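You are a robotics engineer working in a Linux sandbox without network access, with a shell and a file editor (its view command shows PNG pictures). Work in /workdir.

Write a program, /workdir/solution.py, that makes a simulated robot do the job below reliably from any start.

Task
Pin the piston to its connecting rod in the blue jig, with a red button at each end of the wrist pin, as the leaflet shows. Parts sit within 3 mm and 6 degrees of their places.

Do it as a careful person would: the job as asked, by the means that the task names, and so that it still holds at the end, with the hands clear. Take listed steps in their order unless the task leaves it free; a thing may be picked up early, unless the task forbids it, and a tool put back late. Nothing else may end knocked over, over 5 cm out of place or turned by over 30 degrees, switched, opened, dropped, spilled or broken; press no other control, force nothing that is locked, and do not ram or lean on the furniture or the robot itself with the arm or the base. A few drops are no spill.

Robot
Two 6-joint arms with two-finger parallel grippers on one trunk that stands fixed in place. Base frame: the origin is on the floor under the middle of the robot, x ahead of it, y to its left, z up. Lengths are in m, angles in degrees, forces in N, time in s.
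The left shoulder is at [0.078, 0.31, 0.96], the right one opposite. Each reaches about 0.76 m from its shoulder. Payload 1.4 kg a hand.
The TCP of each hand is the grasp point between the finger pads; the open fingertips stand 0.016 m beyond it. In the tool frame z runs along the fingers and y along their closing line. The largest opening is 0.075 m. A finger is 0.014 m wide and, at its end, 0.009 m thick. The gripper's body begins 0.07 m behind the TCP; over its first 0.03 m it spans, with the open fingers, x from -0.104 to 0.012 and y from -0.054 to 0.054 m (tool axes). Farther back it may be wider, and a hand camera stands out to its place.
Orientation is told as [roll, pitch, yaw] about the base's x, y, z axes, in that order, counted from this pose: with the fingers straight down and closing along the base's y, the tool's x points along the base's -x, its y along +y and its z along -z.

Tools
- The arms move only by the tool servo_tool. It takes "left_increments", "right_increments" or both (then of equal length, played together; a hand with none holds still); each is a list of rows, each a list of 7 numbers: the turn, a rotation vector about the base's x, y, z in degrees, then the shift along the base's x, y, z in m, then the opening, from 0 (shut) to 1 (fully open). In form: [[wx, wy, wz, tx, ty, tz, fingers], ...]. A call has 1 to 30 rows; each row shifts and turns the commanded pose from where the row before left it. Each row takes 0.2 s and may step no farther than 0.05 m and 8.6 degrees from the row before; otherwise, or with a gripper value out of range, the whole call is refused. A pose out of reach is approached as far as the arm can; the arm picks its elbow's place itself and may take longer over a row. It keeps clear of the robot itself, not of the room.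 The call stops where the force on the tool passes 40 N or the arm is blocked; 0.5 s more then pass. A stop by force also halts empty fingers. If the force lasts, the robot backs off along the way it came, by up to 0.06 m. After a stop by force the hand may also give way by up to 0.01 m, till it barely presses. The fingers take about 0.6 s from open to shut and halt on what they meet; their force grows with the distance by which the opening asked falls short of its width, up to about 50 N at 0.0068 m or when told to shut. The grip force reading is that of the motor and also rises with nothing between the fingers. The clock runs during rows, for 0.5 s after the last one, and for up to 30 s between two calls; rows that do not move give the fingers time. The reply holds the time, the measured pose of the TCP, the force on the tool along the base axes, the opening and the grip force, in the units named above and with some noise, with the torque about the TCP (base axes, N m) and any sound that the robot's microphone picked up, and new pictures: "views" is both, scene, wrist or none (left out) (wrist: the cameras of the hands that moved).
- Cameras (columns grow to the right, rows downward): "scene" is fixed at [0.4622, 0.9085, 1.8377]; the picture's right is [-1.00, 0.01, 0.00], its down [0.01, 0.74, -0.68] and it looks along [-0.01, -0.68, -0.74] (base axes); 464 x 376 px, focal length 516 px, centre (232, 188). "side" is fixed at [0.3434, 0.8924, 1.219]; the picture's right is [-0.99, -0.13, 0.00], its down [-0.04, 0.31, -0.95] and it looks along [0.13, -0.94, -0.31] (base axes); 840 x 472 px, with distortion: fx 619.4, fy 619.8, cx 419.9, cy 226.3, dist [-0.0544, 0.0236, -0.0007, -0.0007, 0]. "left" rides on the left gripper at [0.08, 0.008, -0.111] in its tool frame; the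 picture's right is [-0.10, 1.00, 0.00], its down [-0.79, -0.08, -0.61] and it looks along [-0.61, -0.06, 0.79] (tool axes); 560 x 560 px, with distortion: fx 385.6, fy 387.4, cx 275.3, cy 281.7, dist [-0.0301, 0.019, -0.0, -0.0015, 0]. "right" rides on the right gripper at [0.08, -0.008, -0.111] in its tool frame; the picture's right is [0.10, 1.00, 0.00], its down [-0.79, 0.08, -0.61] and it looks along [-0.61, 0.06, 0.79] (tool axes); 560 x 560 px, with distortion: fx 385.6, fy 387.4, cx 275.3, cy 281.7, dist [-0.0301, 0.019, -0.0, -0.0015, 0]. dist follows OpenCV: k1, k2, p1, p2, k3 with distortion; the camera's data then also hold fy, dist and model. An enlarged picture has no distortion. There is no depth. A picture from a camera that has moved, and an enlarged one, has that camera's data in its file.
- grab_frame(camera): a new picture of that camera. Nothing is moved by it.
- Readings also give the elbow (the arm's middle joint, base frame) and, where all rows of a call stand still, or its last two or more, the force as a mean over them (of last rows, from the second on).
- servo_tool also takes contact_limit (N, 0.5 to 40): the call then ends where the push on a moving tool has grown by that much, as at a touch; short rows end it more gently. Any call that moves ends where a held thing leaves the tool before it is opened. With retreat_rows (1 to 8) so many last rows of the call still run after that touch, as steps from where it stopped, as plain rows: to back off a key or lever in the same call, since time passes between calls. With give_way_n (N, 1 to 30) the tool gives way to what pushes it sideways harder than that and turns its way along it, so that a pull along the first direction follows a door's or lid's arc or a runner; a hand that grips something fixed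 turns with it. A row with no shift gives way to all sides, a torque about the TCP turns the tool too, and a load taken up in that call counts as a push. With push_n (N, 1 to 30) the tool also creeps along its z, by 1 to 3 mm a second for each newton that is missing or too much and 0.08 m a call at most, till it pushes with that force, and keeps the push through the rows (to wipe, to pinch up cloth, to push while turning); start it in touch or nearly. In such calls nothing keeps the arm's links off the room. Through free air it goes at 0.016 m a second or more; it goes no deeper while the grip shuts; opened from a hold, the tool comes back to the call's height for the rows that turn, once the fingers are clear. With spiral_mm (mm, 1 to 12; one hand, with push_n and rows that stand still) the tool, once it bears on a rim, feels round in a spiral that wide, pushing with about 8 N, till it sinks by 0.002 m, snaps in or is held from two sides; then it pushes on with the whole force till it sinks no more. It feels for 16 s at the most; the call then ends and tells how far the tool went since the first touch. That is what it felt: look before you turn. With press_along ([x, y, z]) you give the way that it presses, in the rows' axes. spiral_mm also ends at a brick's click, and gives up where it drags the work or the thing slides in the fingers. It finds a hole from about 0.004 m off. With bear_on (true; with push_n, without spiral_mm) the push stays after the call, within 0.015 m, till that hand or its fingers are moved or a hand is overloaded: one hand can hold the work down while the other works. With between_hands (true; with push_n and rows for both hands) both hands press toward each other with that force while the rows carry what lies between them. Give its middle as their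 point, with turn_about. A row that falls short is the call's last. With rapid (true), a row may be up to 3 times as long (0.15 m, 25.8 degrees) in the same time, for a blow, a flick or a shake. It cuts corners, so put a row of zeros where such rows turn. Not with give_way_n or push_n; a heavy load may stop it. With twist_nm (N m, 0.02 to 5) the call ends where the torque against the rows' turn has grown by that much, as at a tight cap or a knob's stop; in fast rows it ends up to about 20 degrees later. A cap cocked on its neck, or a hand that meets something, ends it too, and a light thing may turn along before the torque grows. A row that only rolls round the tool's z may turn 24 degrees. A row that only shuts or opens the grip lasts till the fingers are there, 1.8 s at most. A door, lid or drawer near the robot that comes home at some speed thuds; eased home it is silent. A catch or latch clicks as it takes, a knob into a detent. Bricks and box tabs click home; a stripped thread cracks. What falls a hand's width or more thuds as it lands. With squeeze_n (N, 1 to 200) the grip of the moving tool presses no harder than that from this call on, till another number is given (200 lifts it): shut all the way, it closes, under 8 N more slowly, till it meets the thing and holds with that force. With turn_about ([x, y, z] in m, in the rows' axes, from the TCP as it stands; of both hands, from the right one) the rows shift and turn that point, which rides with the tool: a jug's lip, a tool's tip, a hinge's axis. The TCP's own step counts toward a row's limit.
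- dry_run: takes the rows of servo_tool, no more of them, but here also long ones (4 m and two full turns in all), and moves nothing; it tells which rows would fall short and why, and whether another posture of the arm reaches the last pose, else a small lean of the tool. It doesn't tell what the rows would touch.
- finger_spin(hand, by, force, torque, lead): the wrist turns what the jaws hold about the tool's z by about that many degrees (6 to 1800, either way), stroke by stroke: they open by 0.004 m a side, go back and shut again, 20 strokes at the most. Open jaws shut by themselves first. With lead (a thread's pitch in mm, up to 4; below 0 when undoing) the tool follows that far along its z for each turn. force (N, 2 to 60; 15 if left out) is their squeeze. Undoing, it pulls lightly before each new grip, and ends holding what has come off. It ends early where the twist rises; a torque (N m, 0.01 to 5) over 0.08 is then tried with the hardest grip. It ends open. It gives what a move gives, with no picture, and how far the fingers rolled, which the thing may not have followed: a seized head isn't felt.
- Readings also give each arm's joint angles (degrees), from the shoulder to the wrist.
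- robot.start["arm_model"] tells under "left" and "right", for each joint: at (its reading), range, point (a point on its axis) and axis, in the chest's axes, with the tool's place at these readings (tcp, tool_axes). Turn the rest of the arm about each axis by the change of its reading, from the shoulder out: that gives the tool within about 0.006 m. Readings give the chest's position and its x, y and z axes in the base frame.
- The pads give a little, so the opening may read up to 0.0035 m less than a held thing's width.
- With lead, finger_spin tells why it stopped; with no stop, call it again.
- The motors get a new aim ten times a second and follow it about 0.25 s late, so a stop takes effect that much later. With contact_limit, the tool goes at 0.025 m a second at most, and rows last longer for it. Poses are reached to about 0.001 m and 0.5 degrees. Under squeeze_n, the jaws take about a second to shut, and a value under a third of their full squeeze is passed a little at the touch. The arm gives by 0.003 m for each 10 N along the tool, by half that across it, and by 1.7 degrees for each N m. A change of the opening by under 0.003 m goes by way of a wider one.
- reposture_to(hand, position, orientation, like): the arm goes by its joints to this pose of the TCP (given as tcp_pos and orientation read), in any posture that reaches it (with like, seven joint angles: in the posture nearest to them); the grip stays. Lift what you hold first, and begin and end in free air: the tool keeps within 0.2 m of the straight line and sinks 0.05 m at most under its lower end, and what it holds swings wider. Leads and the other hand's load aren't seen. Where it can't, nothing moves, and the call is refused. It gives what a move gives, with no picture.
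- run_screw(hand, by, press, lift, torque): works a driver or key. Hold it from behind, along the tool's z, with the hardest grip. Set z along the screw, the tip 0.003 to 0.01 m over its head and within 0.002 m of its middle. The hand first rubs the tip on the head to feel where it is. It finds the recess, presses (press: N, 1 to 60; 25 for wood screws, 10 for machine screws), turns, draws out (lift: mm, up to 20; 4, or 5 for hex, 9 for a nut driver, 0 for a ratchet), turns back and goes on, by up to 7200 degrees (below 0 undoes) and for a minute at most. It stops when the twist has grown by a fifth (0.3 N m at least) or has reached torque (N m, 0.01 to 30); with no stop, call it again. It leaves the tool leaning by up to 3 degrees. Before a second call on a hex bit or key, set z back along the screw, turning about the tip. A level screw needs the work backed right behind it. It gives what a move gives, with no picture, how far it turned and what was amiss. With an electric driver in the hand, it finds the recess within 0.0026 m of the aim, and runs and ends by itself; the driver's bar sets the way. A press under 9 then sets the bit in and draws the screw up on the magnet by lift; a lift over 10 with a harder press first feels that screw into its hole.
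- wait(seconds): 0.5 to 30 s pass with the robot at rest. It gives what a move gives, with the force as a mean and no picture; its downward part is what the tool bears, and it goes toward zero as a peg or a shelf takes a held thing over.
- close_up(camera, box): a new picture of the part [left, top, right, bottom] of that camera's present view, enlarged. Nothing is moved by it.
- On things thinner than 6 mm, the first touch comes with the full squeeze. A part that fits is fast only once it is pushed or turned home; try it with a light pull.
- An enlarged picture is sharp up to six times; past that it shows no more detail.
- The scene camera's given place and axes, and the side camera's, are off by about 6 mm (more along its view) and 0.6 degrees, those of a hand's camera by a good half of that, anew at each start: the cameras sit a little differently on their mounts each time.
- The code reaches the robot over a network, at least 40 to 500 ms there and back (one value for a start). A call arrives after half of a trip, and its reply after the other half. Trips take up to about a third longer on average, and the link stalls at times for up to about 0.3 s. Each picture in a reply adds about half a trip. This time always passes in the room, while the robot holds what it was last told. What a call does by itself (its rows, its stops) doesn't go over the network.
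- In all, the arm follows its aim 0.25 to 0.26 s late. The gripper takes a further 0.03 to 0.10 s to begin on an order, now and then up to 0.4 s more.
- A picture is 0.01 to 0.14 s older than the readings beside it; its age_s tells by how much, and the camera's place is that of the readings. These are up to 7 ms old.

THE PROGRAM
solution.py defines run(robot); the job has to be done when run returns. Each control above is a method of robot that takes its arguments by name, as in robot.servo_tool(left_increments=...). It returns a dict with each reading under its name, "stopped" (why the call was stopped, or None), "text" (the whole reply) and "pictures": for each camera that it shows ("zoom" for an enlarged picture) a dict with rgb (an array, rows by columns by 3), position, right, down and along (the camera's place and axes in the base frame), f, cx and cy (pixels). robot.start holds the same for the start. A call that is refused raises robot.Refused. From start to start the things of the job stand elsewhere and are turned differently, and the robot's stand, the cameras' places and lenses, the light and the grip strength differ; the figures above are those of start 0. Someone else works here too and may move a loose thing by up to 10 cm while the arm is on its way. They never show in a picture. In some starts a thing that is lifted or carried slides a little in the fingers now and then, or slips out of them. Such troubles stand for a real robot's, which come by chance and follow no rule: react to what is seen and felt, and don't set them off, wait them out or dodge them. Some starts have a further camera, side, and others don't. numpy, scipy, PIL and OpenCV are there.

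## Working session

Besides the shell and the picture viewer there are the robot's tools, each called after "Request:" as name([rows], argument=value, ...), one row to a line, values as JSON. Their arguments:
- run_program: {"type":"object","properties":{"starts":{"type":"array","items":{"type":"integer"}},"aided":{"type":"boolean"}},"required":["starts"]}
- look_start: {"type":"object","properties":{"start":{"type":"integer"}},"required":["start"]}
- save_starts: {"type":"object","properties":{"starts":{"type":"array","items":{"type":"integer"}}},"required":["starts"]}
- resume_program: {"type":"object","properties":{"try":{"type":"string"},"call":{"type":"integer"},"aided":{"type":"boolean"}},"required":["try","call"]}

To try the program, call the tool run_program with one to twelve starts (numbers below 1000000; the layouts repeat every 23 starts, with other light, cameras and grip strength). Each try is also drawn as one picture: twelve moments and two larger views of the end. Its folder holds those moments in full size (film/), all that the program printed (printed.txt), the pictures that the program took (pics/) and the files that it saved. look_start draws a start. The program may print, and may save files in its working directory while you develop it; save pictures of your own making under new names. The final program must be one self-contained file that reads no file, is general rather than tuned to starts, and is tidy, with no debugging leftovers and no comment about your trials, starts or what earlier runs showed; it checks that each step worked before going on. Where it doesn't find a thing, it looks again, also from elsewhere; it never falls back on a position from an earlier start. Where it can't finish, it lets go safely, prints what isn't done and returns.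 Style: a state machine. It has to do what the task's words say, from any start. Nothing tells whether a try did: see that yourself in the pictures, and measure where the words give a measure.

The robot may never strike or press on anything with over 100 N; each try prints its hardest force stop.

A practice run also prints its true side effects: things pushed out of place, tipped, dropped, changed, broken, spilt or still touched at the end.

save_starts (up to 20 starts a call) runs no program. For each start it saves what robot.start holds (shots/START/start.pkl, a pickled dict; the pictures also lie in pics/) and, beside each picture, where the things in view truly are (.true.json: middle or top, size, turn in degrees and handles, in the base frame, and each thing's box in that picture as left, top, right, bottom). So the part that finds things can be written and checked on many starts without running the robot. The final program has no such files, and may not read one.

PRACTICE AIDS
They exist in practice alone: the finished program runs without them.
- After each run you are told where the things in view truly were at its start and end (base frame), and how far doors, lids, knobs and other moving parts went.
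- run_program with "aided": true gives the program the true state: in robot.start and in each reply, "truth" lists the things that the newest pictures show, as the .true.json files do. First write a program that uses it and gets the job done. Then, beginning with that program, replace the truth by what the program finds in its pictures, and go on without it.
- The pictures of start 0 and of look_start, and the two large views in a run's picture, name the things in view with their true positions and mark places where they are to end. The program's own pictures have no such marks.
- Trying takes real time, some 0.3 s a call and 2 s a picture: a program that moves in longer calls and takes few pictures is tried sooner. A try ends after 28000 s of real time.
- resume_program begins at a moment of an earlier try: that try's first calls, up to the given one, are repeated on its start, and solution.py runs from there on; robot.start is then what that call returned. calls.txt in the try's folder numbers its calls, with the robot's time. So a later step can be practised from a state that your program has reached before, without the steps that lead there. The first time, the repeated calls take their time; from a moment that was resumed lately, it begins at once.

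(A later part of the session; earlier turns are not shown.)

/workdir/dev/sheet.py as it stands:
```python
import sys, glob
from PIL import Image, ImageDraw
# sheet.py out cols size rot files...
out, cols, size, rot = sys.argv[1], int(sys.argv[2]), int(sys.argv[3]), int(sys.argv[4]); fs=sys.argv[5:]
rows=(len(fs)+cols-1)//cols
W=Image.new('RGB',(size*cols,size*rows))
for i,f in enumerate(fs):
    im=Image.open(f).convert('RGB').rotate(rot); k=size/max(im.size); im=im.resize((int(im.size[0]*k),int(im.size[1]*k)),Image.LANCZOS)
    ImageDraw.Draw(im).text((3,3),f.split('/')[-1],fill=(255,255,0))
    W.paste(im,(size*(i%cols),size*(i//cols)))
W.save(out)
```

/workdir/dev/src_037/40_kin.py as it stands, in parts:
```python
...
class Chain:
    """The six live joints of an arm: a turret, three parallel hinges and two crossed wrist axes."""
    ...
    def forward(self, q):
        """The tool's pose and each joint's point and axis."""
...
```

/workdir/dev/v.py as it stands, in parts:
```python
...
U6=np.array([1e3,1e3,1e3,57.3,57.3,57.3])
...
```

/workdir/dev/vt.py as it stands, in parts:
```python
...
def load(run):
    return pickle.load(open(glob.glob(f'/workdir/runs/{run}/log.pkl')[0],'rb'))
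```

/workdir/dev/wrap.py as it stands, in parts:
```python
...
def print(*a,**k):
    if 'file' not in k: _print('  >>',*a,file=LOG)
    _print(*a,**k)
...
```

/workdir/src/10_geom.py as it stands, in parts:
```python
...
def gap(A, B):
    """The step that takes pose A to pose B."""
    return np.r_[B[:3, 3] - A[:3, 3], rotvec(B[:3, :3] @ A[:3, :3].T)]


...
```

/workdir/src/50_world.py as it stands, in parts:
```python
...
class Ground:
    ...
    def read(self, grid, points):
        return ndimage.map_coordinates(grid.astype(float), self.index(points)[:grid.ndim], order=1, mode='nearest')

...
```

View /workdir/runs/038_start191/film.png

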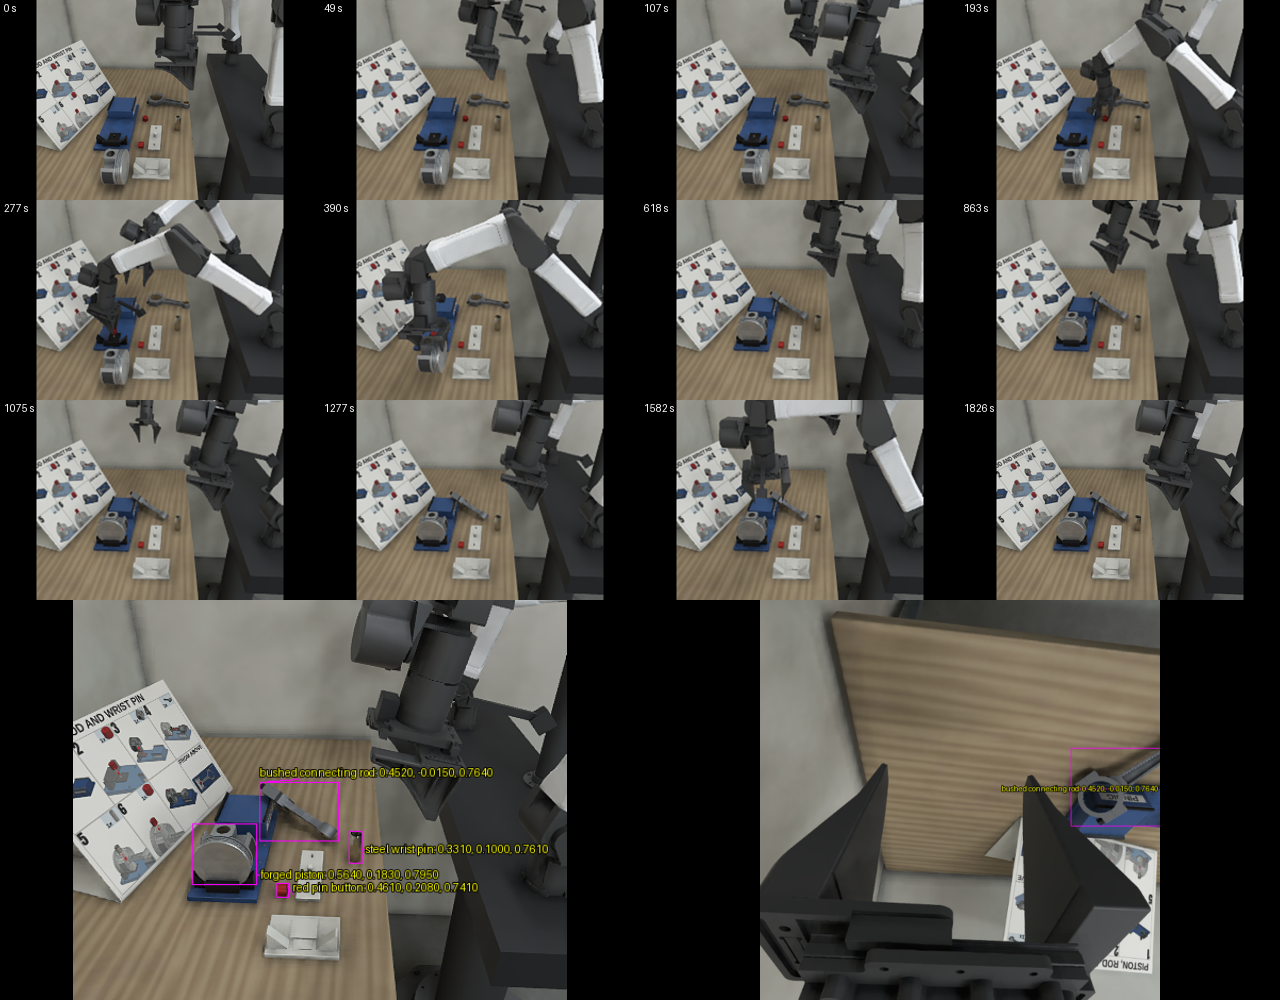

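```bash
cd /workdir; cat dev/lg.sh; W=200 dev/lg.sh 038_start204 199 346
```

```text
#!/bin/bash
# lg.sh RUN from to : compact log between call numbers
awk -v a=${2:-0} -v b=${3:-9999} '{ if (match($0,/#[0-9]+/)) n=substr($0,RSTART+1,RLENGTH-1)+0; if (n>=a && n<=b) print }' /workdir/runs/$1*/log.txt | sed -E 's/ bias \[[^]]*\]//; s/\[ +/[/g; s/ +/ /g; s/\. / /g; s/\.\]/]/g; s/-0 /0 /g' | cut -c1-${W:-170}
 move #199 l want [0 0 50] left [-0.9 -2.6 3.8] 0.7d F [1.3 -0.4 -6.7] w51.6
== carry #199 t=742 cpu=123 step 2
 look #200 0.3s rod0.73/0.6 
 route 0.4s l w52 (0.41 -0.16 lean 40 to -71)->(0.55 0.02 lean 42 to -2)
== present #200 t=742 cpu=123 step 2
 way l 1.4s to (0.55 -0.03 lean 42 to -2) n5 lack 5
 way l 0.9s to (0.55 -0.03 lean 42 to -2) n5 lack 5
 move #206 l want [134.8 130.8 29.6] left [-1.5 -0.5 -2 ] 0.6d F [-2.9 1.5 -5.6] w51.6
 look #208 2.7s jig0.76/0.8 rod0.72/0.6 
 look #210 2.2s jig0.81/0.7 rod0.72/0.6 
 offset depth 50.9 (mouth 36) aside [0 -2.6 23 ] tilt 3.1
 move #212 l want [2.4 2.5 -23.2] left [-1.4 -0.5 -0.6] 0.4d F [-1.1 -0.6 -6.6] w51.6
 look #214 2.1s jig0.79/0.7 rod0.75/0.5 
 offset depth 47.5 (mouth 36) aside [0 2.2 -0.4] tilt 0.5
== slide #214 t=794 cpu=127 step 2
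 move #215 l want [-2.4 6.3 1.1] left [-1.2 2 -1.2] 0.5d F [-3.2 2.6 -6.1] w51.6
 look #217 4.0s jig0.79/0.7 rod0.74/0.6 
 offset depth 43.3 (mouth 36) aside [0 0.4 1.9] tilt 0.4
 move #218 l want [0 1.8 -2.1] left [-1.7 1.3 -1.8] 0.4d F [0.7 -0.3 -6.6] w51.6
 look #220 1.4s jig0.79/0.7 rod0.73/0.6 
 offset depth 41.9 (mouth 36) aside [0 0.9 1.2] tilt 0.1
 move #221 l want [-0.7 0.5 -1.1] left [-0.8 1.3 0.1] 0.2d F [0.7 0.7 -5.7] w51.6
 look #223 0.9s jig0.78/0.7 rod0.75/0.5 
 offset depth 41.8 (mouth 36) aside [0 1.4 0.6] tilt 0.3
 move #224 l want [-1.9 0.6 -0.7] left [0.4 0.2 -1 ] 0.3d F [-3.2 1.7 -4.5] w51.6
 look #226 2.7s jig0.79/0.7 rod0.74/0.6 
 offset depth 41.5 (mouth 36) aside [0 0.5 1.8] tilt 0.3
 move #227 l want [-0.2 0 -1.9] left [-1.1 -0.8 -1.1] 0.1d F [1.2 -1.2 -7.1] w51.6
 look #229 2.0s jig0.79/0.7 rod0.75/0.5 
 offset depth 40.8 (mouth 36) aside [0 1.2 0.4] tilt 0.4
 move #230 l want [-2 15.1 -0.5] left [-1.6 0.2 -1.6] 0.4d F [2 -0.9 -6.1] w51.6
 look #232 3.5s jig0.78/0.7 rod0.70/0.6 
 offset depth 26.5 (mouth 36) aside [0 -2.9 1.3] tilt 2.2
 move #233 l want [2.8 0.3 -4.3] left [2.4 -0.4 -2 ] 0.4d F [-2.2 2.3 -3.3] w51.6
 look #235 1.6s jig0.77/0.7 rod0.73/0.5 
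 offset depth 25.3 (mouth 36) aside [0 -5.1 1.5] tilt 1.2
 move #236 l want [3.5 -0.3 -1.9] left [-2 0.2 -1.9] 0.2d F [2 -1.6 -4.7] w51.6
 look #238 2.7s jig0.77/0.7 rod0.67/0.6 
 offset depth 27.6 (mouth 36) aside [0 5.2 0.6] tilt 0.7
 move #239 l want [-3.7 1 -1.8] left [-2 0.1 -1.7] 0.8d F [-0.4 0.6 -4.8] w51.6
 look #241 2.5s jig0.77/0.7 rod0.70/0.6 
 offset depth 26.0 (mouth 36) aside [0 -0.8 0.8] tilt 0.9
 move #242 l want [-0.8 14.4 -2 ] left [1.2 3.7 -1 ] 0.6d F [-0.2 -1 -5 ] w51.6
 look #244 1.9s jig0.78/0.7 rod0.73/0.5 
 offset depth 19.1 (mouth 36) aside [0 -2.5 1.4] tilt 0.3
 move #245 l want [3.1 6.9 -1.8] left [-2.1 -0.8 -1.4] 0.3d F [-3.7 2.9 -3.2] w51.6
 look #247 3.9s jig0.77/0.7 rod0.70/0.6 
 offset depth 11.7 (mouth 36) aside [0 3.5 1.1] tilt 0.3
 move #248 l want [-3.5 -0.4 -1.6] left [-2.9 -1.1 -1.7] 0.2d F [-0.2 0.6 -3.6] w51.6
 look #250 3.9s jig0.76/0.7 rod0.70/0.6 
 offset depth 11.2 (mouth 36) aside [0 1.2 1 ] tilt 0.5
== centre #250 t=872 cpu=140 step 2
 move #251 l want [-2.1 11.5 -1.6] left [0.5 4.7 -0.2] 0.7d F [-0.5 -0.6 -3.4] w51.6
 look #253 3.6s jig0.77/0.7 rod0.73/0.5 pis0.78/0.1 
 offset depth 7.1 (mouth 36) aside [0 -2.7 1.3] tilt 0.9
 move #254 l want [4.9 6.4 -1.8] left [1.3 -0.4 -0.5] 0.5d F [-0.8 -0.1 -3.4] w51.6
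 look #256 2.6s jig0.77/0.7 rod0.72/0.5 pis0.78/0.1 
 offset depth -0.5 (mouth 36) aside [0 -1.8 1.6] tilt 0.5
 move #257 l want [1.6 -0.5 -1.5] left [-0.7 -1.4 -0.6] 0.3d F [-2.1 -0.1 -2.3] w51.6
 look #259 2.9s jig0.77/0.7 rod0.62/0.6 pis0.79/0.1 
 offset depth -1.4 (mouth 36) aside [0 -2 0.7] tilt 8.0
 move #261 l want [-0.6 -0.8 -5.4] left [-3.2 -1.6 -2.2] 1.4d F [-1.6 -1 -3.3] w51.6
 look #263 3.2s jig0.78/0.7 rod0.74/0.5 pis0.78/0.1 
 offset depth -2.8 (mouth 36) aside [0 -5.6 0.9] tilt 4.1
 move #264 l want [-0.2 -1.1 0.8] left [-5.9 -1.7 -3.4] 1.8d F [0.2 -1 -2.8] w51.6
 look #266 2.4s jig0.78/0.7 rod0.72/0.6 pis0.77/0.1 
 offset depth -2.0 (mouth 36) aside [0 6.4 1.6] tilt 1.4
 look #269 2.9s jig0.78/0.7 rod0.73/0.6 pis0.79/0.1 
 offset depth -1.7 (mouth 36) aside [0 7.5 1.5] tilt 1.6
 move #270 l want [-6.7 -2.1 -3.2] left [-6.4 1.5 -5.7] 1.6d F [-0.4 1.7 -3.6] w51.6
 look #272 3.7s jig0.78/0.7 rod0.73/0.6 pis0.77/0.1 
 offset depth -1.9 (mouth 36) aside [0 5.5 1.5] tilt 1.5
 move #273 l want [-5.7 -1.9 -3.2] left [-4.7 -0.8 -3.4] 0.9d F [-1 1.6 -4.5] w51.6
 look #275 1.2s jig0.78/0.7 rod0.72/0.7 pis0.79/0.1 
 offset depth -1.5 (mouth 36) aside [0 3.2 2.3] tilt 0.9
 move #276 l want [-4.4 -1.2 -3.4] left [-3.9 1.3 -0.8] 1.1d F [0 1.8 -4 ] w51.6
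 look #278 2.2s jig0.78/0.7 rod0.73/0.6 pis0.79/0.1 
 offset depth -0.9 (mouth 36) aside [0 2.4 2.5] tilt 0.7
 move #279 l want [-3.2 -0.7 -2.9] left [-2.4 -0.8 -4.1] 0.9d F [0.8 0.6 -3.9] w51.6
 look #281 2.8s jig0.78/0.7 rod0.73/0.6 pis0.77/0.1 
 offset depth -0.5 (mouth 36) aside [0 2.2 2.6] tilt 0.8
 move #282 l want [-3.1 -0.2 -2.7] left [-4.2 -0.8 -3.2] 0.8d F [2.7 0.5 -3.9] w51.6
 look #284 1.1s jig0.78/0.7 rod0.74/0.6 pis0.78/0.1 
 offset depth -0.4 (mouth 36) aside [0 2.2 2.7] tilt 0.7
 look #287 2.5s jig0.77/0.7 rod0.75/0.6 pis0.78/0.1 
 offset depth -0.3 (mouth 36) aside [0 1.9 2.7] tilt 0.5
 move #288 l want [-2.1 -0.2 -2.9] left [-3.4 -0.3 -4.3] 0.9d F [-0.2 0.3 -1.9] w51.6
 look #290 1.8s jig0.78/0.7 rod0.75/0.6 pis0.75/0.1 
 offset depth 0.1 (mouth 36) aside [0 1.1 2.6] tilt 0.9
 move #291 l want [-2.4 0.5 -2.5] left [-1.2 2.5 -2.3] 0.5d F [-2.2 2.6 -1.9] w51.6
 look #293 1.2s jig0.78/0.7 rod0.75/0.6 pis0.78/0.1 
 offset depth -0.0 (mouth 36) aside [0 0.6 2.8] tilt 0.6
 move #294 l want [-1.7 0.3 -2.9] left [-1.5 2.7 -2.2] 0.7d F [1.7 0.3 -3 ] w51.6
 look #296 2.8s jig0.78/0.7 rod0.74/0.6 pis0.78/0.1 
 offset depth 0.2 (mouth 36) aside [0 0.6 2.8] tilt 0.7
 move #297 l want [-1.8 0.6 -2.8] left [-3.4 1.3 -2.2] 0.3d F [0.2 1.9 -3.4] w51.6
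 look #299 3.0s jig0.78/0.7 rod0.75/0.6 pis0.79/0.1 
 offset depth 0.1 (mouth 36) aside [0 0.2 2.7] tilt 0.5
 move #300 l want [-0.9 0.3 -2.8] left [-1.7 1.4 -1.9] 0.4d F [-0.6 1.4 -2.3] w51.6
 look #302 1.6s jig0.77/0.7 rod0.74/0.6 pis0.77/0.1 
 offset depth 0.2 (mouth 36) aside [0 0.3 2.8] tilt 0.4
 look #305 2.0s jig0.78/0.7 rod0.71/0.5 pis0.79/0.1 
 offset depth -1.5 (mouth 36) aside [0 -5.8 2.6] tilt 1.9
 move #306 l want [1.7 -0.2 -0.2] left [-0.9 -0.9 -2.2] 1.3d F [-0.8 1.2 -0.5] w51.6
 look #308 2.4s jig0.77/0.7 rod0.71/0.6 pis0.78/0.1 
 offset depth -1.1 (mouth 36) aside [0 1 3] tilt 0.8
 move #309 l want [-0.8 -1 -0.8] left [-0.7 -0.5 0.3] 0.9d F [-1.5 1.7 -2.3] w51.6
 look #311 2.5s jig0.78/0.7 rod0.71/0.6 pis0.80/0.1 
 offset depth -1.0 (mouth 36) aside [0 1.3 2.9] tilt 0.9
 move #312 l want [-0.2 -1.2 -0.7] left [-0.4 -0.5 -0.4] 0.9d F [0.7 2.2 -2.2] w51.6
 look #314 0.8s jig0.78/0.7 rod0.71/0.5 pis0.80/0.1 
 offset depth -0.6 (mouth 36) aside [0 0.6 2.8] tilt 0.9
 move #315 l want [0.1 -0.7 -0.4] left [-0.1 -0.2 -0.1] 1.0d F [-3.1 4.6 -1.5] w51.6
 look #317 1.7s jig0.78/0.7 rod0.72/0.5 pis0.77/0.1 
 offset depth 0.2 (mouth 36) aside [0 0.8 2.9] tilt 0.9
 move #318 l want [-0.7 0.3 -0.4] left [0.1 -0.1 -0.6] 0.9d F [-2.8 2 -1.2] w51.6
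 look #320 2.2s jig0.78/0.7 rod0.72/0.5 pis0.79/0.1 
 offset depth 0.4 (mouth 36) aside [0 0.5 2.9] tilt 0.9
 look #323 1.9s jig0.78/0.7 rod0.70/0.5 pis0.80/0.1 
 offset depth 0.5 (mouth 36) aside [0 0.8 3 ] tilt 0.9
 move #326 l want [-21.2 1.5 45.3] left [23 -2.8 37.6] 8.6d F [-0.9 1.3 -0.1] w63.7
== check #326 t=1033 cpu=163 step 2
 look #328 1.8s jig0.79/0.6 rod0.63/0.7 pis0.77/0.2 
 offset depth 2.2 (mouth 36) aside [0 -1.6 2.1] tilt 0.9
== review #328 t=1033 cpu=164 step 2
 way l 0.2s to (0.52 0.19 lean 26 to -30) n3 lack 0
 move #330 l want [18.8 158.4 133.8] left [5.7 -0.9 8.5] 2.1d F [1.5 0.3 0.3] w74.2
== check #331 t=1047 cpu=165 step 2
 look #333 1.2s jig0.76/0.9 rod0.76/1.0 pis0.71/1.0 
 offset depth 1.7 (mouth 36) aside [0 10.8 1.2] tilt 5.0
 >> Setback: the rod does not sit right.
== recover #333 t=1047 cpu=166 step 2
== choose #333 t=1047 cpu=166 step 2
== fetch #333 t=1047 cpu=166 step 2
 route 0.4s r w50 (0.55 0.03 lean 44 to -4)->(0.55 0.03 lean 40 to -0)
 way r 0.4s to (0.53 0.03 lean 44 to -4) n1 lack 3
 move #336 r want [295.9 352 -160.1] left [0.5 5.1 5.4] 0.8d F [-3.1 -1.9 0.2] w65.7
 look #337 0.8s jig0.81/0.5 rod0.69/0.7 pis0.76/0.2 
 move #338 r want [13.3 7.1 -21.9] left [-1.1 -2 -1.7] 0.4d F [-0.9 -0.6 0 ] w65.7
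 look #339 0.4s jig0.79/0.5 rod0.70/0.7 pis0.76/0.2 
 move #340 r want [7.3 -2.8 -17.9] left [-1.4 0.9 0.8] 0.3d F [-1.7 -1 -0.4] w65.7
 look #341 1.0s jig0.76/0.5 rod0.74/0.7 pis0.77/0.1 
 offset depth 4.6 (mouth 36) aside [0 14.9 -1.1] tilt 5.8
 !! 343 stopped in row 28 (right hand): the arm was blocked; the commanded pose is now the measured one None
 TEXT 343 stopped in row 28 (right hand): the arm was blocked; the commanded pose is now the measured one
 move #343 r want [0 0 50] left [19.7 11.3 33.5] 6.8d F [1.5 1.3 -1.6] w51.8
 >> Setback: the right arm was stopped: stopped in row 28 (right hand): the arm was blocked; the commanded pose is now the measured one.
== recover #343 t=1090 cpu=168 step 2
 offset depth 17.0 (mouth 36) aside [0 -1.6 4.8] tilt 5.9
 !! 346 stopped in row 30 (right hand): the arm was blocked; the commanded pose is now the measured one None
 TEXT 346 stopped in row 30 (right hand): the arm was blocked; the commanded pose is now the measured one
 move #346 r want [9.3 -35.7 -17.9] left [-2.4 -1.6 -0.5] 0.8d F [-0.4 0.4 -0.3] push [0 0 0] w51.8
 >> Setback: the right arm was stopped: stopped in row 30 (right hand): the arm was blocked; the commanded pose is now the measured one.
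== recover #346 t=1105 cpu=168 step 2
 !! 347 stopped in row 9 (right hand): the arm was blocked; the commanded pose is now the measured one None
 TEXT 347 stopped in row 9 (right hand): the arm was blocked; the commanded pose is now the measured one
 >> Setback: the right arm was stopped: stopped in row 9 (right hand): the arm was blocked; the commanded pose is now the measured one.
```

View /workdir/runs/038_start204/film.png

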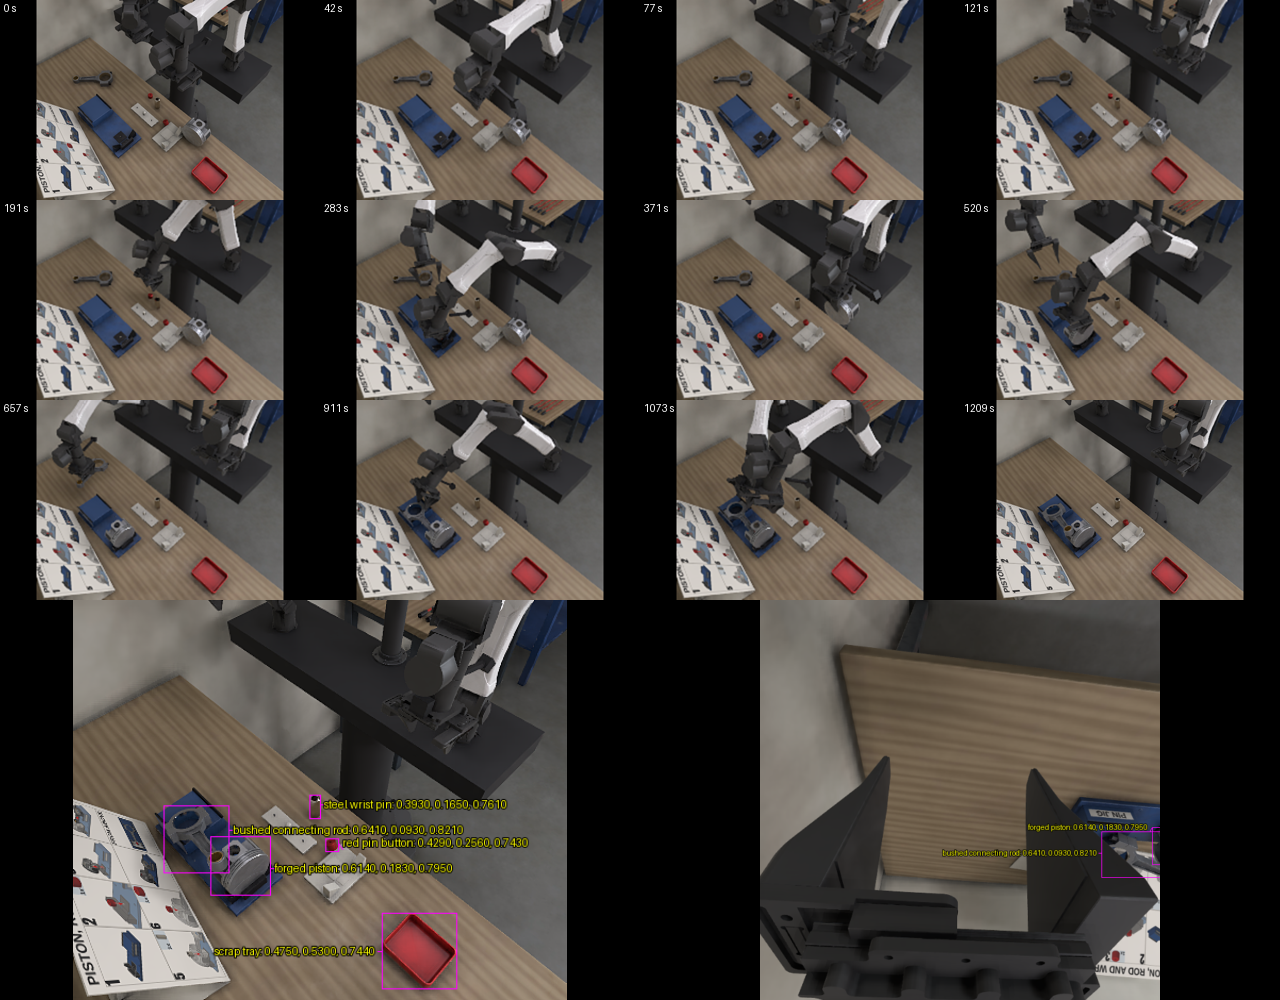

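```bash
cd /workdir; ls runs/038_start204 | grep -v -E "^(cp_|lk_|v[0-9])"; sed -n 1,5p runs/038_start204/calls.txt | cut -c1-300; sed -n 323,348p runs/038_start204/calls.txt | cut -c1-260; python3 - <<'EOF'
import json,numpy as np
np.set_printoptions(precision=1,suppress=True,linewidth=200)
L=[json.loads(l) for l in open('/workdir/runs/038_start204/moves.txt')]
for l in L[-50:]: print(l[0],np.degrees(l[1]),'aim-q',np.degrees(np.array(l[2])-l[1]),l[3],l[4],np.array(l[6]))
import pickle
s=pickle.load(open('/workdir/runs/038_start204/start.pkl','rb')); print(s['arm_model']['left']['range'])
EOF
python3 dev/sheet.py pics/a.png 4 400 0 runs/038_start204/v208_?.jpg runs/038_start204/v302_?.jpg runs/038_start204/v333_?.jpg runs/038_start204/v341_0.jpg runs/038_start204/v337_0.jpg
```

```text
calls.txt
film
film.png
log.txt
moves.txt
pics
printed.txt
solution.py
start.pkl
sv_038.pkl
truth.json
1 1.6 s servo_tool
2 8.5 s servo_tool
3 14.4 s servo_tool
4 21.2 s servo_tool
5 22.7 s servo_tool
323 1020.6 s close_up
324 1024.0 s servo_tool
325 1026.5 s servo_tool
326 1032.8 s servo_tool
327 1033.1 s close_up
328 1033.6 s close_up
329 1040.0 s servo_tool
330 1046.9 s servo_tool
331 1047.2 s grab_frame
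332 1048.1 s close_up
333 1048.7 s close_up
334 1052.8 s servo_tool
335 1059.7 s servo_tool
336 1066.5 s servo_tool
337 1066.9 s grab_frame
338 1073.3 s servo_tool
339 1073.7 s grab_frame
340 1079.3 s servo_tool
341 1079.7 s grab_frame
342 1082.8 s servo_tool
343 1089.8 s servo_tool
344 1092.5 s servo_tool
345 1098.0 s servo_tool
346 1105.4 s servo_tool
347 1108.5 s servo_tool
348 1111.7 s servo_tool
left [ 37.2  55.2  69.6  13.3 112.2  29.7] aim-q [-0.  -2.4 -1.7 -3.8  2.5 -0.7] False rod [-1.1 -0.6 -6.6]
left [ 36.6  54.   71.1  12.9 111.6  29.6] aim-q [-0.1 -2.5 -1.2 -3.9  2.4 -0.9] False rod [-3.2  2.6 -6.1]
left [ 36.5  53.9  71.1  13.1 111.7  29.5] aim-q [-0.1 -2.3 -1.2 -3.8  2.4 -0.8] False rod [ 0.7 -0.3 -6.6]
left [ 36.6  54.1  71.1  12.9 111.7  29.6] aim-q [-0.2 -2.4 -1.1 -3.8  2.4 -0.8] False rod [ 0.7  0.7 -5.7]
left [ 36.6  53.4  72.3  12.3 111.3  29.3] aim-q [-0.1 -1.9 -1.8 -3.4  2.7 -0.6] False rod [-3.2  1.7 -4.5]
left [ 36.5  53.8  71.5  12.7 111.4  29.5] aim-q [ 0.  -2.1 -1.3 -3.6  2.5 -0.6] False rod [ 1.2 -1.2 -7.1]
left [ 35.2  51.5  76.    9.9 110.6  28.3] aim-q [ 0.  -2.1 -1.1 -3.7  2.3 -0.9] False rod [ 2.  -0.9 -6.1]
left [ 35.5  51.1  78.6   6.2 111.8  27.3] aim-q [-0.1 -1.7 -1.8 -4.3  2.6 -0.7] False rod [-2.2  2.3 -3.3]
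left [ 35.1  51.5  78.6   4.2 111.4  26.2] aim-q [ 0.2 -1.9 -1.1 -4.5  2.8 -0.6] False rod [ 2.  -1.6 -4.7]
left [ 35.6  51.1  79.9   3.2 112.6  27.2] aim-q [ 0.1 -1.8 -1.5 -3.9  2.6 -1. ] False rod [-0.4  0.6 -4.8]
left [ 34.5  49.4  83.2   0.9 111.1  25.2] aim-q [-0.2 -1.7 -1.4 -4.   2.9 -0.9] False rod [-0.2 -1.  -5. ]
left [ 33.7  49.5  83.2   0.6 111.   24.7] aim-q [-0.1 -1.9 -0.9 -4.4  2.6 -1. ] False rod [-3.7  2.9 -3.2]
left [ 33.8  49.3  83.6   0.4 111.2  24.9] aim-q [ 0.1 -1.9 -0.9 -4.5  2.8 -0.9] False rod [-0.2  0.6 -3.6]
left [ 33.2  47.7  87.2  -2.5 110.1  23.4] aim-q [-0.4 -1.9 -1.3 -4.1  2.8 -0.7] False rod [-0.5 -0.6 -3.4]
left [ 32.5  48.2  86.   -1.  110.1  23.3] aim-q [-0.3 -1.8 -1.  -5.1  2.9 -0.7] False rod [-0.8 -0.1 -3.4]
left [ 32.5  48.1  86.6  -2.  110.4  23.3] aim-q [-0.3 -1.8 -1.3 -5.1  2.6 -0.9] False rod [-2.1 -0.1 -2.3]
left [ 33.8  47.3  95.  -17.7 114.9  21.2] aim-q [-0.5 -1.8 -1.1 -5.8  1.8 -1.4] False rod [-1.6 -1.  -3.3]
left [ 32.6  46.9  92.7 -14.  111.8  20.7] aim-q [-0.1 -1.8 -1.4 -4.4  1.9 -1.6] False rod [ 0.2 -1.  -2.8]
left [ 33.   47.1  92.3 -13.4 112.1  21.1] aim-q [ 0.1 -2.1 -0.9 -4.4  2.4 -1.3] False rod [-0.4  1.7 -3.6]
left [ 33.3  47.1  91.9 -12.4 112.6  21.2] aim-q [ 0.4 -2.  -0.9 -4.6  2.2 -1.4] False rod [-1.   1.6 -4.5]
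left [ 33.6  47.5  91.8 -12.5 113.1  21.3] aim-q [ 0.4 -2.4 -0.8 -4.6  2.  -1.7] False rod [ 0.   1.8 -4. ]
left [ 33.7  47.1  92.3 -12.7 113.3  21.3] aim-q [ 0.5 -1.9 -1.2 -4.6  2.  -1.7] False rod [ 0.8  0.6 -3.9]
left [ 33.7  47.1  92.3 -12.7 113.3  21.2] aim-q [ 0.5 -2.  -1.  -4.6  2.1 -1.6] False rod [ 2.7  0.5 -3.9]
left [ 33.9  47.3  92.2 -12.6 113.3  21.3] aim-q [ 0.4 -1.7 -1.2 -4.1  1.7 -1.5] False rod [-0.2  0.3 -1.9]
left [ 34.   47.2  91.9 -11.8 113.5  21.6] aim-q [ 0.1 -2.  -0.8 -4.9  1.6 -2. ] False rod [-2.2  2.6 -1.9]
left [ 34.   47.2  92.  -12.1 113.4  21.6] aim-q [ 0.1 -2.  -0.9 -4.7  2.  -1.8] False rod [ 1.7  0.3 -3. ]
left [ 33.8  47.2  91.9 -11.9 113.   21.2] aim-q [ 0.3 -2.1 -0.8 -5.1  2.1 -1.7] False rod [ 0.2  1.9 -3.4]
left [ 33.8  47.3  91.8 -11.9 113.   21.2] aim-q [ 0.2 -1.9 -0.7 -5.2  1.7 -1.9] False rod [-0.6  1.4 -2.3]
left [ 33.3  47.4  91.4 -10.8 111.4  20.3] aim-q [ 0.1 -1.8 -0.9 -5.5  0.5 -1.5] False rod [-0.8  1.2 -0.5]
left [ 33.3  47.2  91.8 -11.3 111.2  20. ] aim-q [ 0.3 -2.  -1.  -5.2  1.7 -1. ] False rod [-1.5  1.7 -2.3]
left [ 33.4  47.1  92.1 -11.5 111.4  20. ] aim-q [ 0.3 -1.9 -1.2 -5.   1.8 -0.9] False rod [ 0.7  2.2 -2.2]
left [ 33.5  47.5  91.5 -11.3 111.5  20.2] aim-q [ 0.2 -1.9 -1.3 -4.7  1.5 -0.9] False rod [-3.1  4.6 -1.5]
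left [ 33.5  47.5  91.6 -11.4 111.6  20.2] aim-q [ 0.1 -1.8 -1.3 -5.   1.3 -1.1] False rod [-2.8  2.  -1.2]
left [ 35.5  42.8  93.4   2.2 109.3  19.4] aim-q [-0.2 -1.1  0.3 -1.4  0.9  0.7] False None [-0.9  1.3 -0.1]
left [ 11.5  33.9  71.4  48.   80.3 -16.3] aim-q [-0.4 -0.5 -0.7 -0.5 -0.   0.6] False None [1.5 0.3 0.3]
right [ 40.3  50.   68.7  21.1 117.3  35.5] aim-q [-0.1 -0.  -0.6  0.3 -0.1 -0.3] False None [-3.1 -1.9  0.2]
right [ 39.9  54.7  65.5  17.9 117.6  36.1] aim-q [-0.1 -0.1 -0.2  0.5 -0.1  0. ] False None [-0.9 -0.6  0. ]
right [ 39.3  57.9  64.   16.3 117.6  35.6] aim-q [-0.  -0.2 -0.3  0.6 -0.2  0.2] False None [-1.7 -1.  -0.4]
right [ 39.4  56.   61.2  28.  116.6  35.3] aim-q [-0.1 -0.5  0.5 -0.2 -0.2  0.1] False rod [ 1.5  1.3 -1.6]
right [ 34.   50.8  76.2  11.3 110.   29.2] aim-q [-0.1 -0.5  0.5 -0.2 -0.2  0.1] True rod [-0.4  0.4 -0.3]
right [ 34.6  48.2  78.4  14.6 110.1  29.5] aim-q [-0.1 -0.5  0.5 -0.2 -0.2  0.1] False rod [-0.8  0.1 -1.5]
right [ 34.9  47.2  77.9  18.8 110.7  29.5] aim-q [-0.1 -0.5  0.5 -0.2 -0.2  0.1] False rod [ 0.6  0.8 -3.4]
right [ 35.1  46.8  77.3  19.9 110.9  29.4] aim-q [-0.1 -0.5  0.5 -0.2 -0.2  0.1] False rod [-0.5  0.1 -4.5]
right [ 35.5  45.   74.7  16.1 111.3  30.9] aim-q [-0.1 -0.5  0.5 -0.2 -0.2  0.1] False rod [-1.5 -0.8 -1.7]
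left [ -9.9 -19.2 112.2  72.4  85.7  -8.4] aim-q [-0.5 -0.1 -0.7 -0.4  0.2  0.4] False None [-0.3 -0.6 -1.1]
right [ 39.4  53.5  60.2  21.5 118.1  35.6] aim-q [-0.1 -0.5  0.5 -0.2 -0.2  0.1] False rod [ 1.1 -0.3 -1.2]
right [ 39.3  53.7  59.   23.1 118.5  35.9] aim-q [-0.1 -3.  -0.9 -4.8  1.   0.6] False rod [ 2.   1.6 -5. ]
right [ 38.6  56.4  64.1  14.  116.8  38.9] aim-q [ 0.7  1.   1.3  5.8 -0.3 -3.8] True None [-0.5 -2.4  2.2]
right [ 39.5  49.1  68.2  19.2 117.8  38.6] aim-q [-0.  -0.6 -0.1 -0.1 -0.5  0.7] False None [ 4.2  2.7 -0.1]
right [-10.7 -20.7 113.   70.1  87.   -9. ] aim-q [-0.6  0.4 -0.7  0.6 -0.6  0.3] False None [-1.   0.2 -0.9]
[[-148.0, 173.0], [-88.0, 118.0], [0.0, 0.0], [2.0, 175.0], [-88.0, 88.0], [2.0, 178.0], [-118.0, 118.0]]
```

View /workdir/pics/a.png

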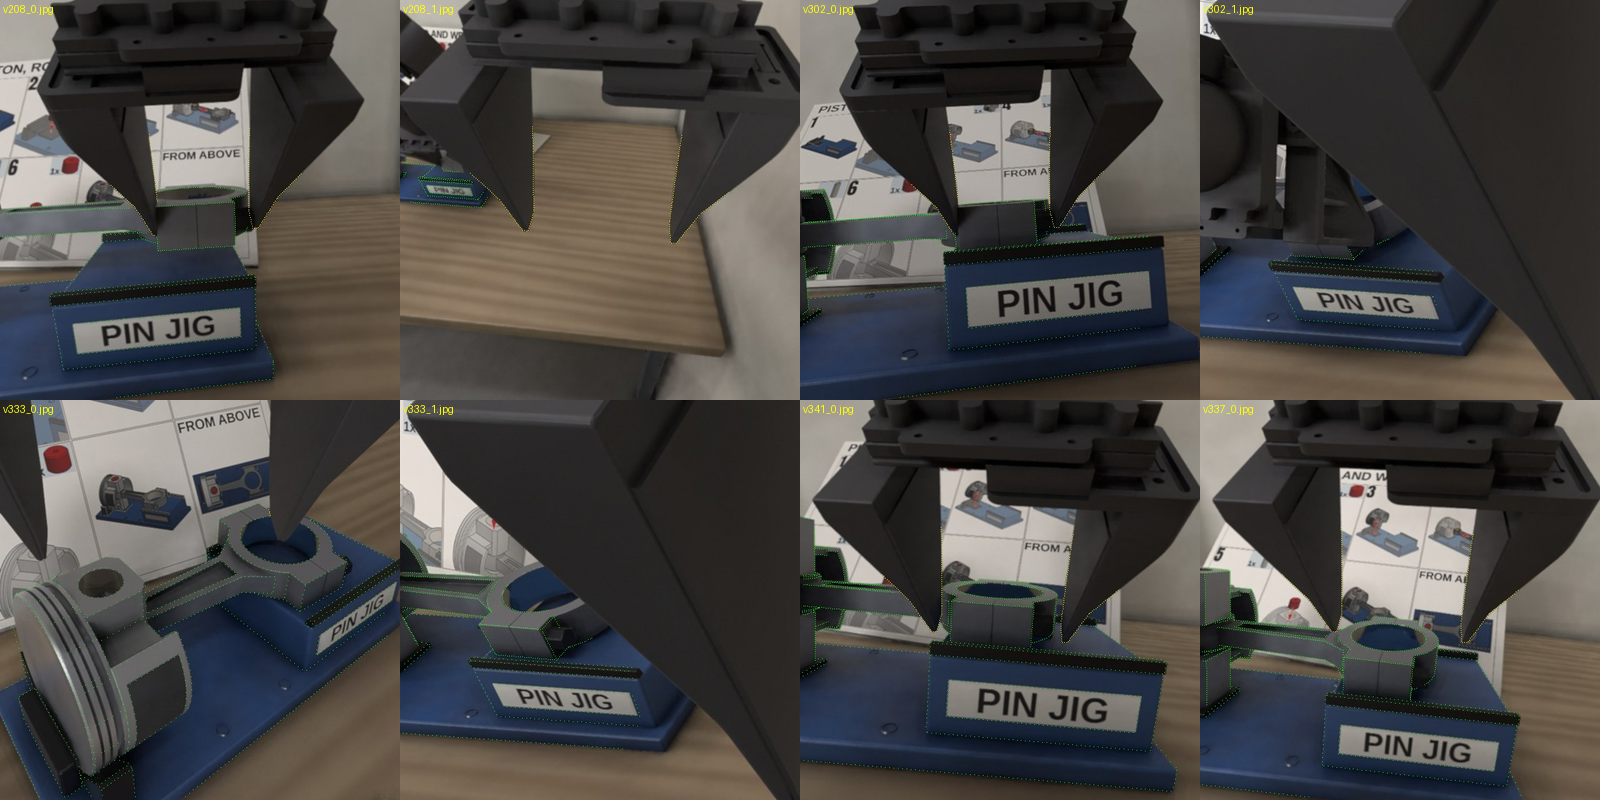

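```bash
cd /workdir; W=200 dev/lg.sh 038_start204 346 400 | grep -v -E "TEXT|!!"| cut -c1-150; ls runs/038_start204/film; ls runs/038_start204/pics | tail -5; grep -l "blocked" runs/*/log.txt
```

```text
 move #346 r want [9.3 -35.7 -17.9] left [-2.4 -1.6 -0.5] 0.8d F [-0.4 0.4 -0.3] push [0 0 0] w51.8
 >> Setback: the right arm was stopped: stopped in row 30 (right hand): the arm was blocked; the commanded pose is now the measured one.
== recover #346 t=1105 cpu=168 step 2
 >> Setback: the right arm was stopped: stopped in row 9 (right hand): the arm was blocked; the commanded pose is now the measured one.
== recover #347 t=1108 cpu=169 step 2
 >> Setback: the right arm was stopped: stopped in row 9 (right hand): the arm was blocked; the commanded pose is now the measured one.
== recover #348 t=1112 cpu=169 step 2
 offset depth 46.2 (mouth 36) aside [0 2.9 1.6] tilt 1.3
 move #350 r want [-7 0.1 18.7] left [11.4 5.8 14.6] 3.1d F [-0.8 0.1 -1.5] w51.5
 >> Setback: the right arm was stopped: stopped in row 19 (right hand): the arm was blocked; the commanded pose is now the measured one.
== recover #350 t=1120 cpu=169 step 2
 offset depth 49.0 (mouth 36) aside [0 -7 11.9] tilt 0.9
 move #352 r want [-6.9 0.2 18.8] left [11.5 8.3 21.2] 4.7d F [0.6 0.8 -3.4] w51.5
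 >> Setback: the right arm was stopped: stopped in row 19 (right hand): the arm was blocked; the commanded pose is now the measured one.
== recover #352 t=1128 cpu=169 step 2
 >> Setback: the right arm was stopped: stopped in row 9 (right hand): the arm was blocked; the commanded pose is now the measured one.
== recover #353 t=1131 cpu=169 step 2
 offset depth 48.3 (mouth 36) aside [0 -13.2 15 ] tilt 1.9
 move #355 r want [-6.8 0.2 18.8] left [7.3 7.8 21.8] 4.0d F [-0.5 0.1 -4.5] w51.6
 >> Setback: the right arm was stopped: stopped in row 19 (right hand): the arm was blocked; the commanded pose is now the measured one.
== recover #355 t=1138 cpu=169 step 2
 offset depth 45.6 (mouth 36) aside [0 -7.8 31.8] tilt 1.4
 move #357 r want [-7 0.2 18.7] left [-14.3 -10.9 -2.9] 3.5d F [-1.5 -0.8 -1.7] w51.6
 >> Setback: the right arm was stopped: stopped in row 19 (right hand): the arm was blocked; the commanded pose is now the measured one.
== give_up #357 t=1146 cpu=169 step 2
 offset depth 34.7 (mouth 36) aside [0 1.1 61.8] tilt 3.6
== put_back #357 t=1146 cpu=169 step 2
 way r 0.4s to (0.55 0.03 lean 45 to -5) n3 lack 11
 way l 0.1s to (0.24 0.33 lean 12 to -0) n1 lack 0
 move #359 l want [-277.6 140.8 78.7] left [2.8 2.5 4.2] 0.8d F [-0.3 -0.6 -1.1] w74.2
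 way r 1.8s to (0.55 0.03 lean 45 to -5) n3 lack 11
 move #361 r want [5.6 33.4 -7.3] left [-9.1 -7 -8.3] 3.3d F [1.1 -0.3 -1.2] w51.6
 >> Setback: the right arm was stopped: stopped in row 30 (right hand): the arm was blocked; the commanded pose is now the measured one.
== give_up #361 t=1169 cpu=171 step 2
 offset depth -2.3 (mouth 36) aside [0 24.9 65 ] tilt 8.1
== put_back #361 t=1169 cpu=171 step 2
 way r 1.3s to (0.55 0.03 lean 45 to -5) n1 lack 11
 way r 1.2s to (0.55 0.03 lean 45 to -5) n1 lack 11
 move #362 r want [-9.1 -7 -8.3] left [-9.8 -5.2 -11.6] 3.1d F [2 1.6 -5 ] w51.6
 move #363 r want [-9.8 -5.2 -51.6] left [-14 -7.6 -9.7] 6.7d F [-0.5 -2.4 2.2] push [0 0 -3] w51.9
 move #366 r want [-19.9 1 45.8] left [3.9 4.9 9.1] 2.4d F [4.2 2.7 -0.1] w64.0
== finish #366 t=1193 cpu=173 step 2
 way r 0.1s to (0.24 -0.33 lean 12 to 0) n1 lack 0
 move #369 r want [-305.4 -352.9 152.3] left [2.9 -0.4 3.8] 0.8d F [-1 0.2 -0.9] w75.1
== report #369 t=1209 cpu=174 step 2
 >> Not done: the rod between the bosses; the pin through piston and rod; the second button on the pin.
end 369 1209.0 173.53299961
00_0s.png
01_42s.png
02_77s.png
03_121s.png
04_191s.png
05_283s.png
06_371s.png
07_520s.png
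08_657s.png
09_911s.png
10_1073s.png
11_1209s.png
385_right.png
388_right.json
388_right.png
390_right.json
390_right.png
runs/030_start99/log.txt
runs/038_start204/log.txt
```

```bash
cd /workdir; export OMP_NUM_THREADS=1; grep -B3 -A3 "blocked" runs/030_start99/log.txt | cut -c1-200 | head -30; cat > dev/y2.py <<'EOF'
exec(open('/workdir/dev/off.py').read())
st=pickle.load(open('/workdir/runs/038_start204/start.pkl','rb')); C={s:Chain(st,s) for s in ('left','right')}
for f in sorted(glob.glob('/workdir/runs/038*/moves.txt')):
    L=[json.loads(l) for l in open(f)]; out=[]
    for l in L:
        g=gap(C[l[0]].forward(l[1])[0],C[l[0]].forward(l[2])[0])*U6
        out.append((round(np.linalg.norm(g[:3])),round(np.linalg.norm(g[3:]),1),l[0][0],l[4],round(l[6][2],1)))
    print(f[14:26],sorted(out)[-3:],max(out,key=lambda o:o[1]))
EOF
python3 dev/y2.py
```

```text
   TEXT 293 the right forearm leant on something, up to 22 N
  move #293 l want [225.1  87.  109.6] left [ 0.8  1.2 -2.8] 0.4d bias [ 0.1  0.3 -0.1 -0.5 -0.1 -0.2] F [ 0.   0.8 -2. ] w22.3
  way r 0.1s to (0.45 0.02 lean 48 to 60) n1 lack 0
   !! 294 stopped in row 3 (right hand): the arm was blocked (forearm on something outside); the commanded pose is now the measured one None
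   TEXT 294 the right forearm leant on something, up to 33 N | stops so far: 1 | stopped in row 3 (right hand): the arm was blocked (forearm on something outside); the commanded pose is now the measur
  move #294 r want [193.  468.2 -65.1] left [203.3 464.8 -74.9] 70.2d bias [  3.5   4.4 -10.4   3.8   1.5   3.9] F [1.5 0.3 1.7] w74.6
  >> Setback: the right arm was stopped: stopped in row 3 (right hand): the arm was blocked (forearm on something outside); the commanded pose is now the measured one.
== recover #294 t=966 cpu=22 step 3
   TEXT 295 stops so far: 1
    offset depth 124.5 (mouth 82) aside [ 1.2 -1.4  0. ] tilt 0.3
  File "/workdir/dev/y2.py", line 8, in <module>
    print(f[14:26],sorted(out)[-3:],max(out,key=lambda o:o[1]))
                   ~~~~~~^^^^^
TypeError: '<' not supported between instances of 'str' and 'NoneType'
```

```bash
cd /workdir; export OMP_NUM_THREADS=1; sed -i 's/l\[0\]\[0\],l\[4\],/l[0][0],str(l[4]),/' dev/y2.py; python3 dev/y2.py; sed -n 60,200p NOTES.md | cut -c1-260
```

```text
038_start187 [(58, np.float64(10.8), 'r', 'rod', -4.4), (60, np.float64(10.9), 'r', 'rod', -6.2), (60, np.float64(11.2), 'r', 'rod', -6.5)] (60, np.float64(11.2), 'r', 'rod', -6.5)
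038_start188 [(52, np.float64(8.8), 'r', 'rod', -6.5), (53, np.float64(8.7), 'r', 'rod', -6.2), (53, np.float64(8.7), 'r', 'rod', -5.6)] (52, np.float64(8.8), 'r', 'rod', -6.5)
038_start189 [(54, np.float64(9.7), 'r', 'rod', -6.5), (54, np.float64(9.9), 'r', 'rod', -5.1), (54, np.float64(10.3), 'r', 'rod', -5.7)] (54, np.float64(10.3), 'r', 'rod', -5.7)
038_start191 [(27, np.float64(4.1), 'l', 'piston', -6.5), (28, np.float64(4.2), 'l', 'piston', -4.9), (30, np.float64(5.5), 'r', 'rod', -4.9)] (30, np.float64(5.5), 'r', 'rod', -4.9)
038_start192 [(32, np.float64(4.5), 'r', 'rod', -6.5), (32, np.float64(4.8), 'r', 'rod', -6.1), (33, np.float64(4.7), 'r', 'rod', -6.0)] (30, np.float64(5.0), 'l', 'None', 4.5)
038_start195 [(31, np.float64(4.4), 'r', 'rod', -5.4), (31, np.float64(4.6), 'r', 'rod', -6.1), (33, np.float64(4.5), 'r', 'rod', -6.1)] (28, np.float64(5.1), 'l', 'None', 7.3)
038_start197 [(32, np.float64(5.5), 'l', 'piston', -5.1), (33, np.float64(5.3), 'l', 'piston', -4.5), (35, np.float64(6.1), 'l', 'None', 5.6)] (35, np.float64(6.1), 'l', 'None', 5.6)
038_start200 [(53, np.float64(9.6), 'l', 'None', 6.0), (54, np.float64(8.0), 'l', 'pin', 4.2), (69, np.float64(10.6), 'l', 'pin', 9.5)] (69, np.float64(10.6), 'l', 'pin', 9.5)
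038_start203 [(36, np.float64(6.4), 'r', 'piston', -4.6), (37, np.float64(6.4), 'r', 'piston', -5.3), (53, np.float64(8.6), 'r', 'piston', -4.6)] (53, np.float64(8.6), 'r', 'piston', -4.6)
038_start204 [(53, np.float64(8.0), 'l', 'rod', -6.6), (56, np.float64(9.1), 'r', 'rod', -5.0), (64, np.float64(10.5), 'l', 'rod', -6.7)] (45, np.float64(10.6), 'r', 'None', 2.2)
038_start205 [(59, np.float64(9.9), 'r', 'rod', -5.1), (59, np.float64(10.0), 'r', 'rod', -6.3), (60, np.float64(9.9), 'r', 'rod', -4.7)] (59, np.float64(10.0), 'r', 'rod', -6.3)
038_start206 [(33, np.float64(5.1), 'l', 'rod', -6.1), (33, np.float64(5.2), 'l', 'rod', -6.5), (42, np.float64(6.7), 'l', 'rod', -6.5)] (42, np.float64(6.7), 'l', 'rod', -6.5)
```

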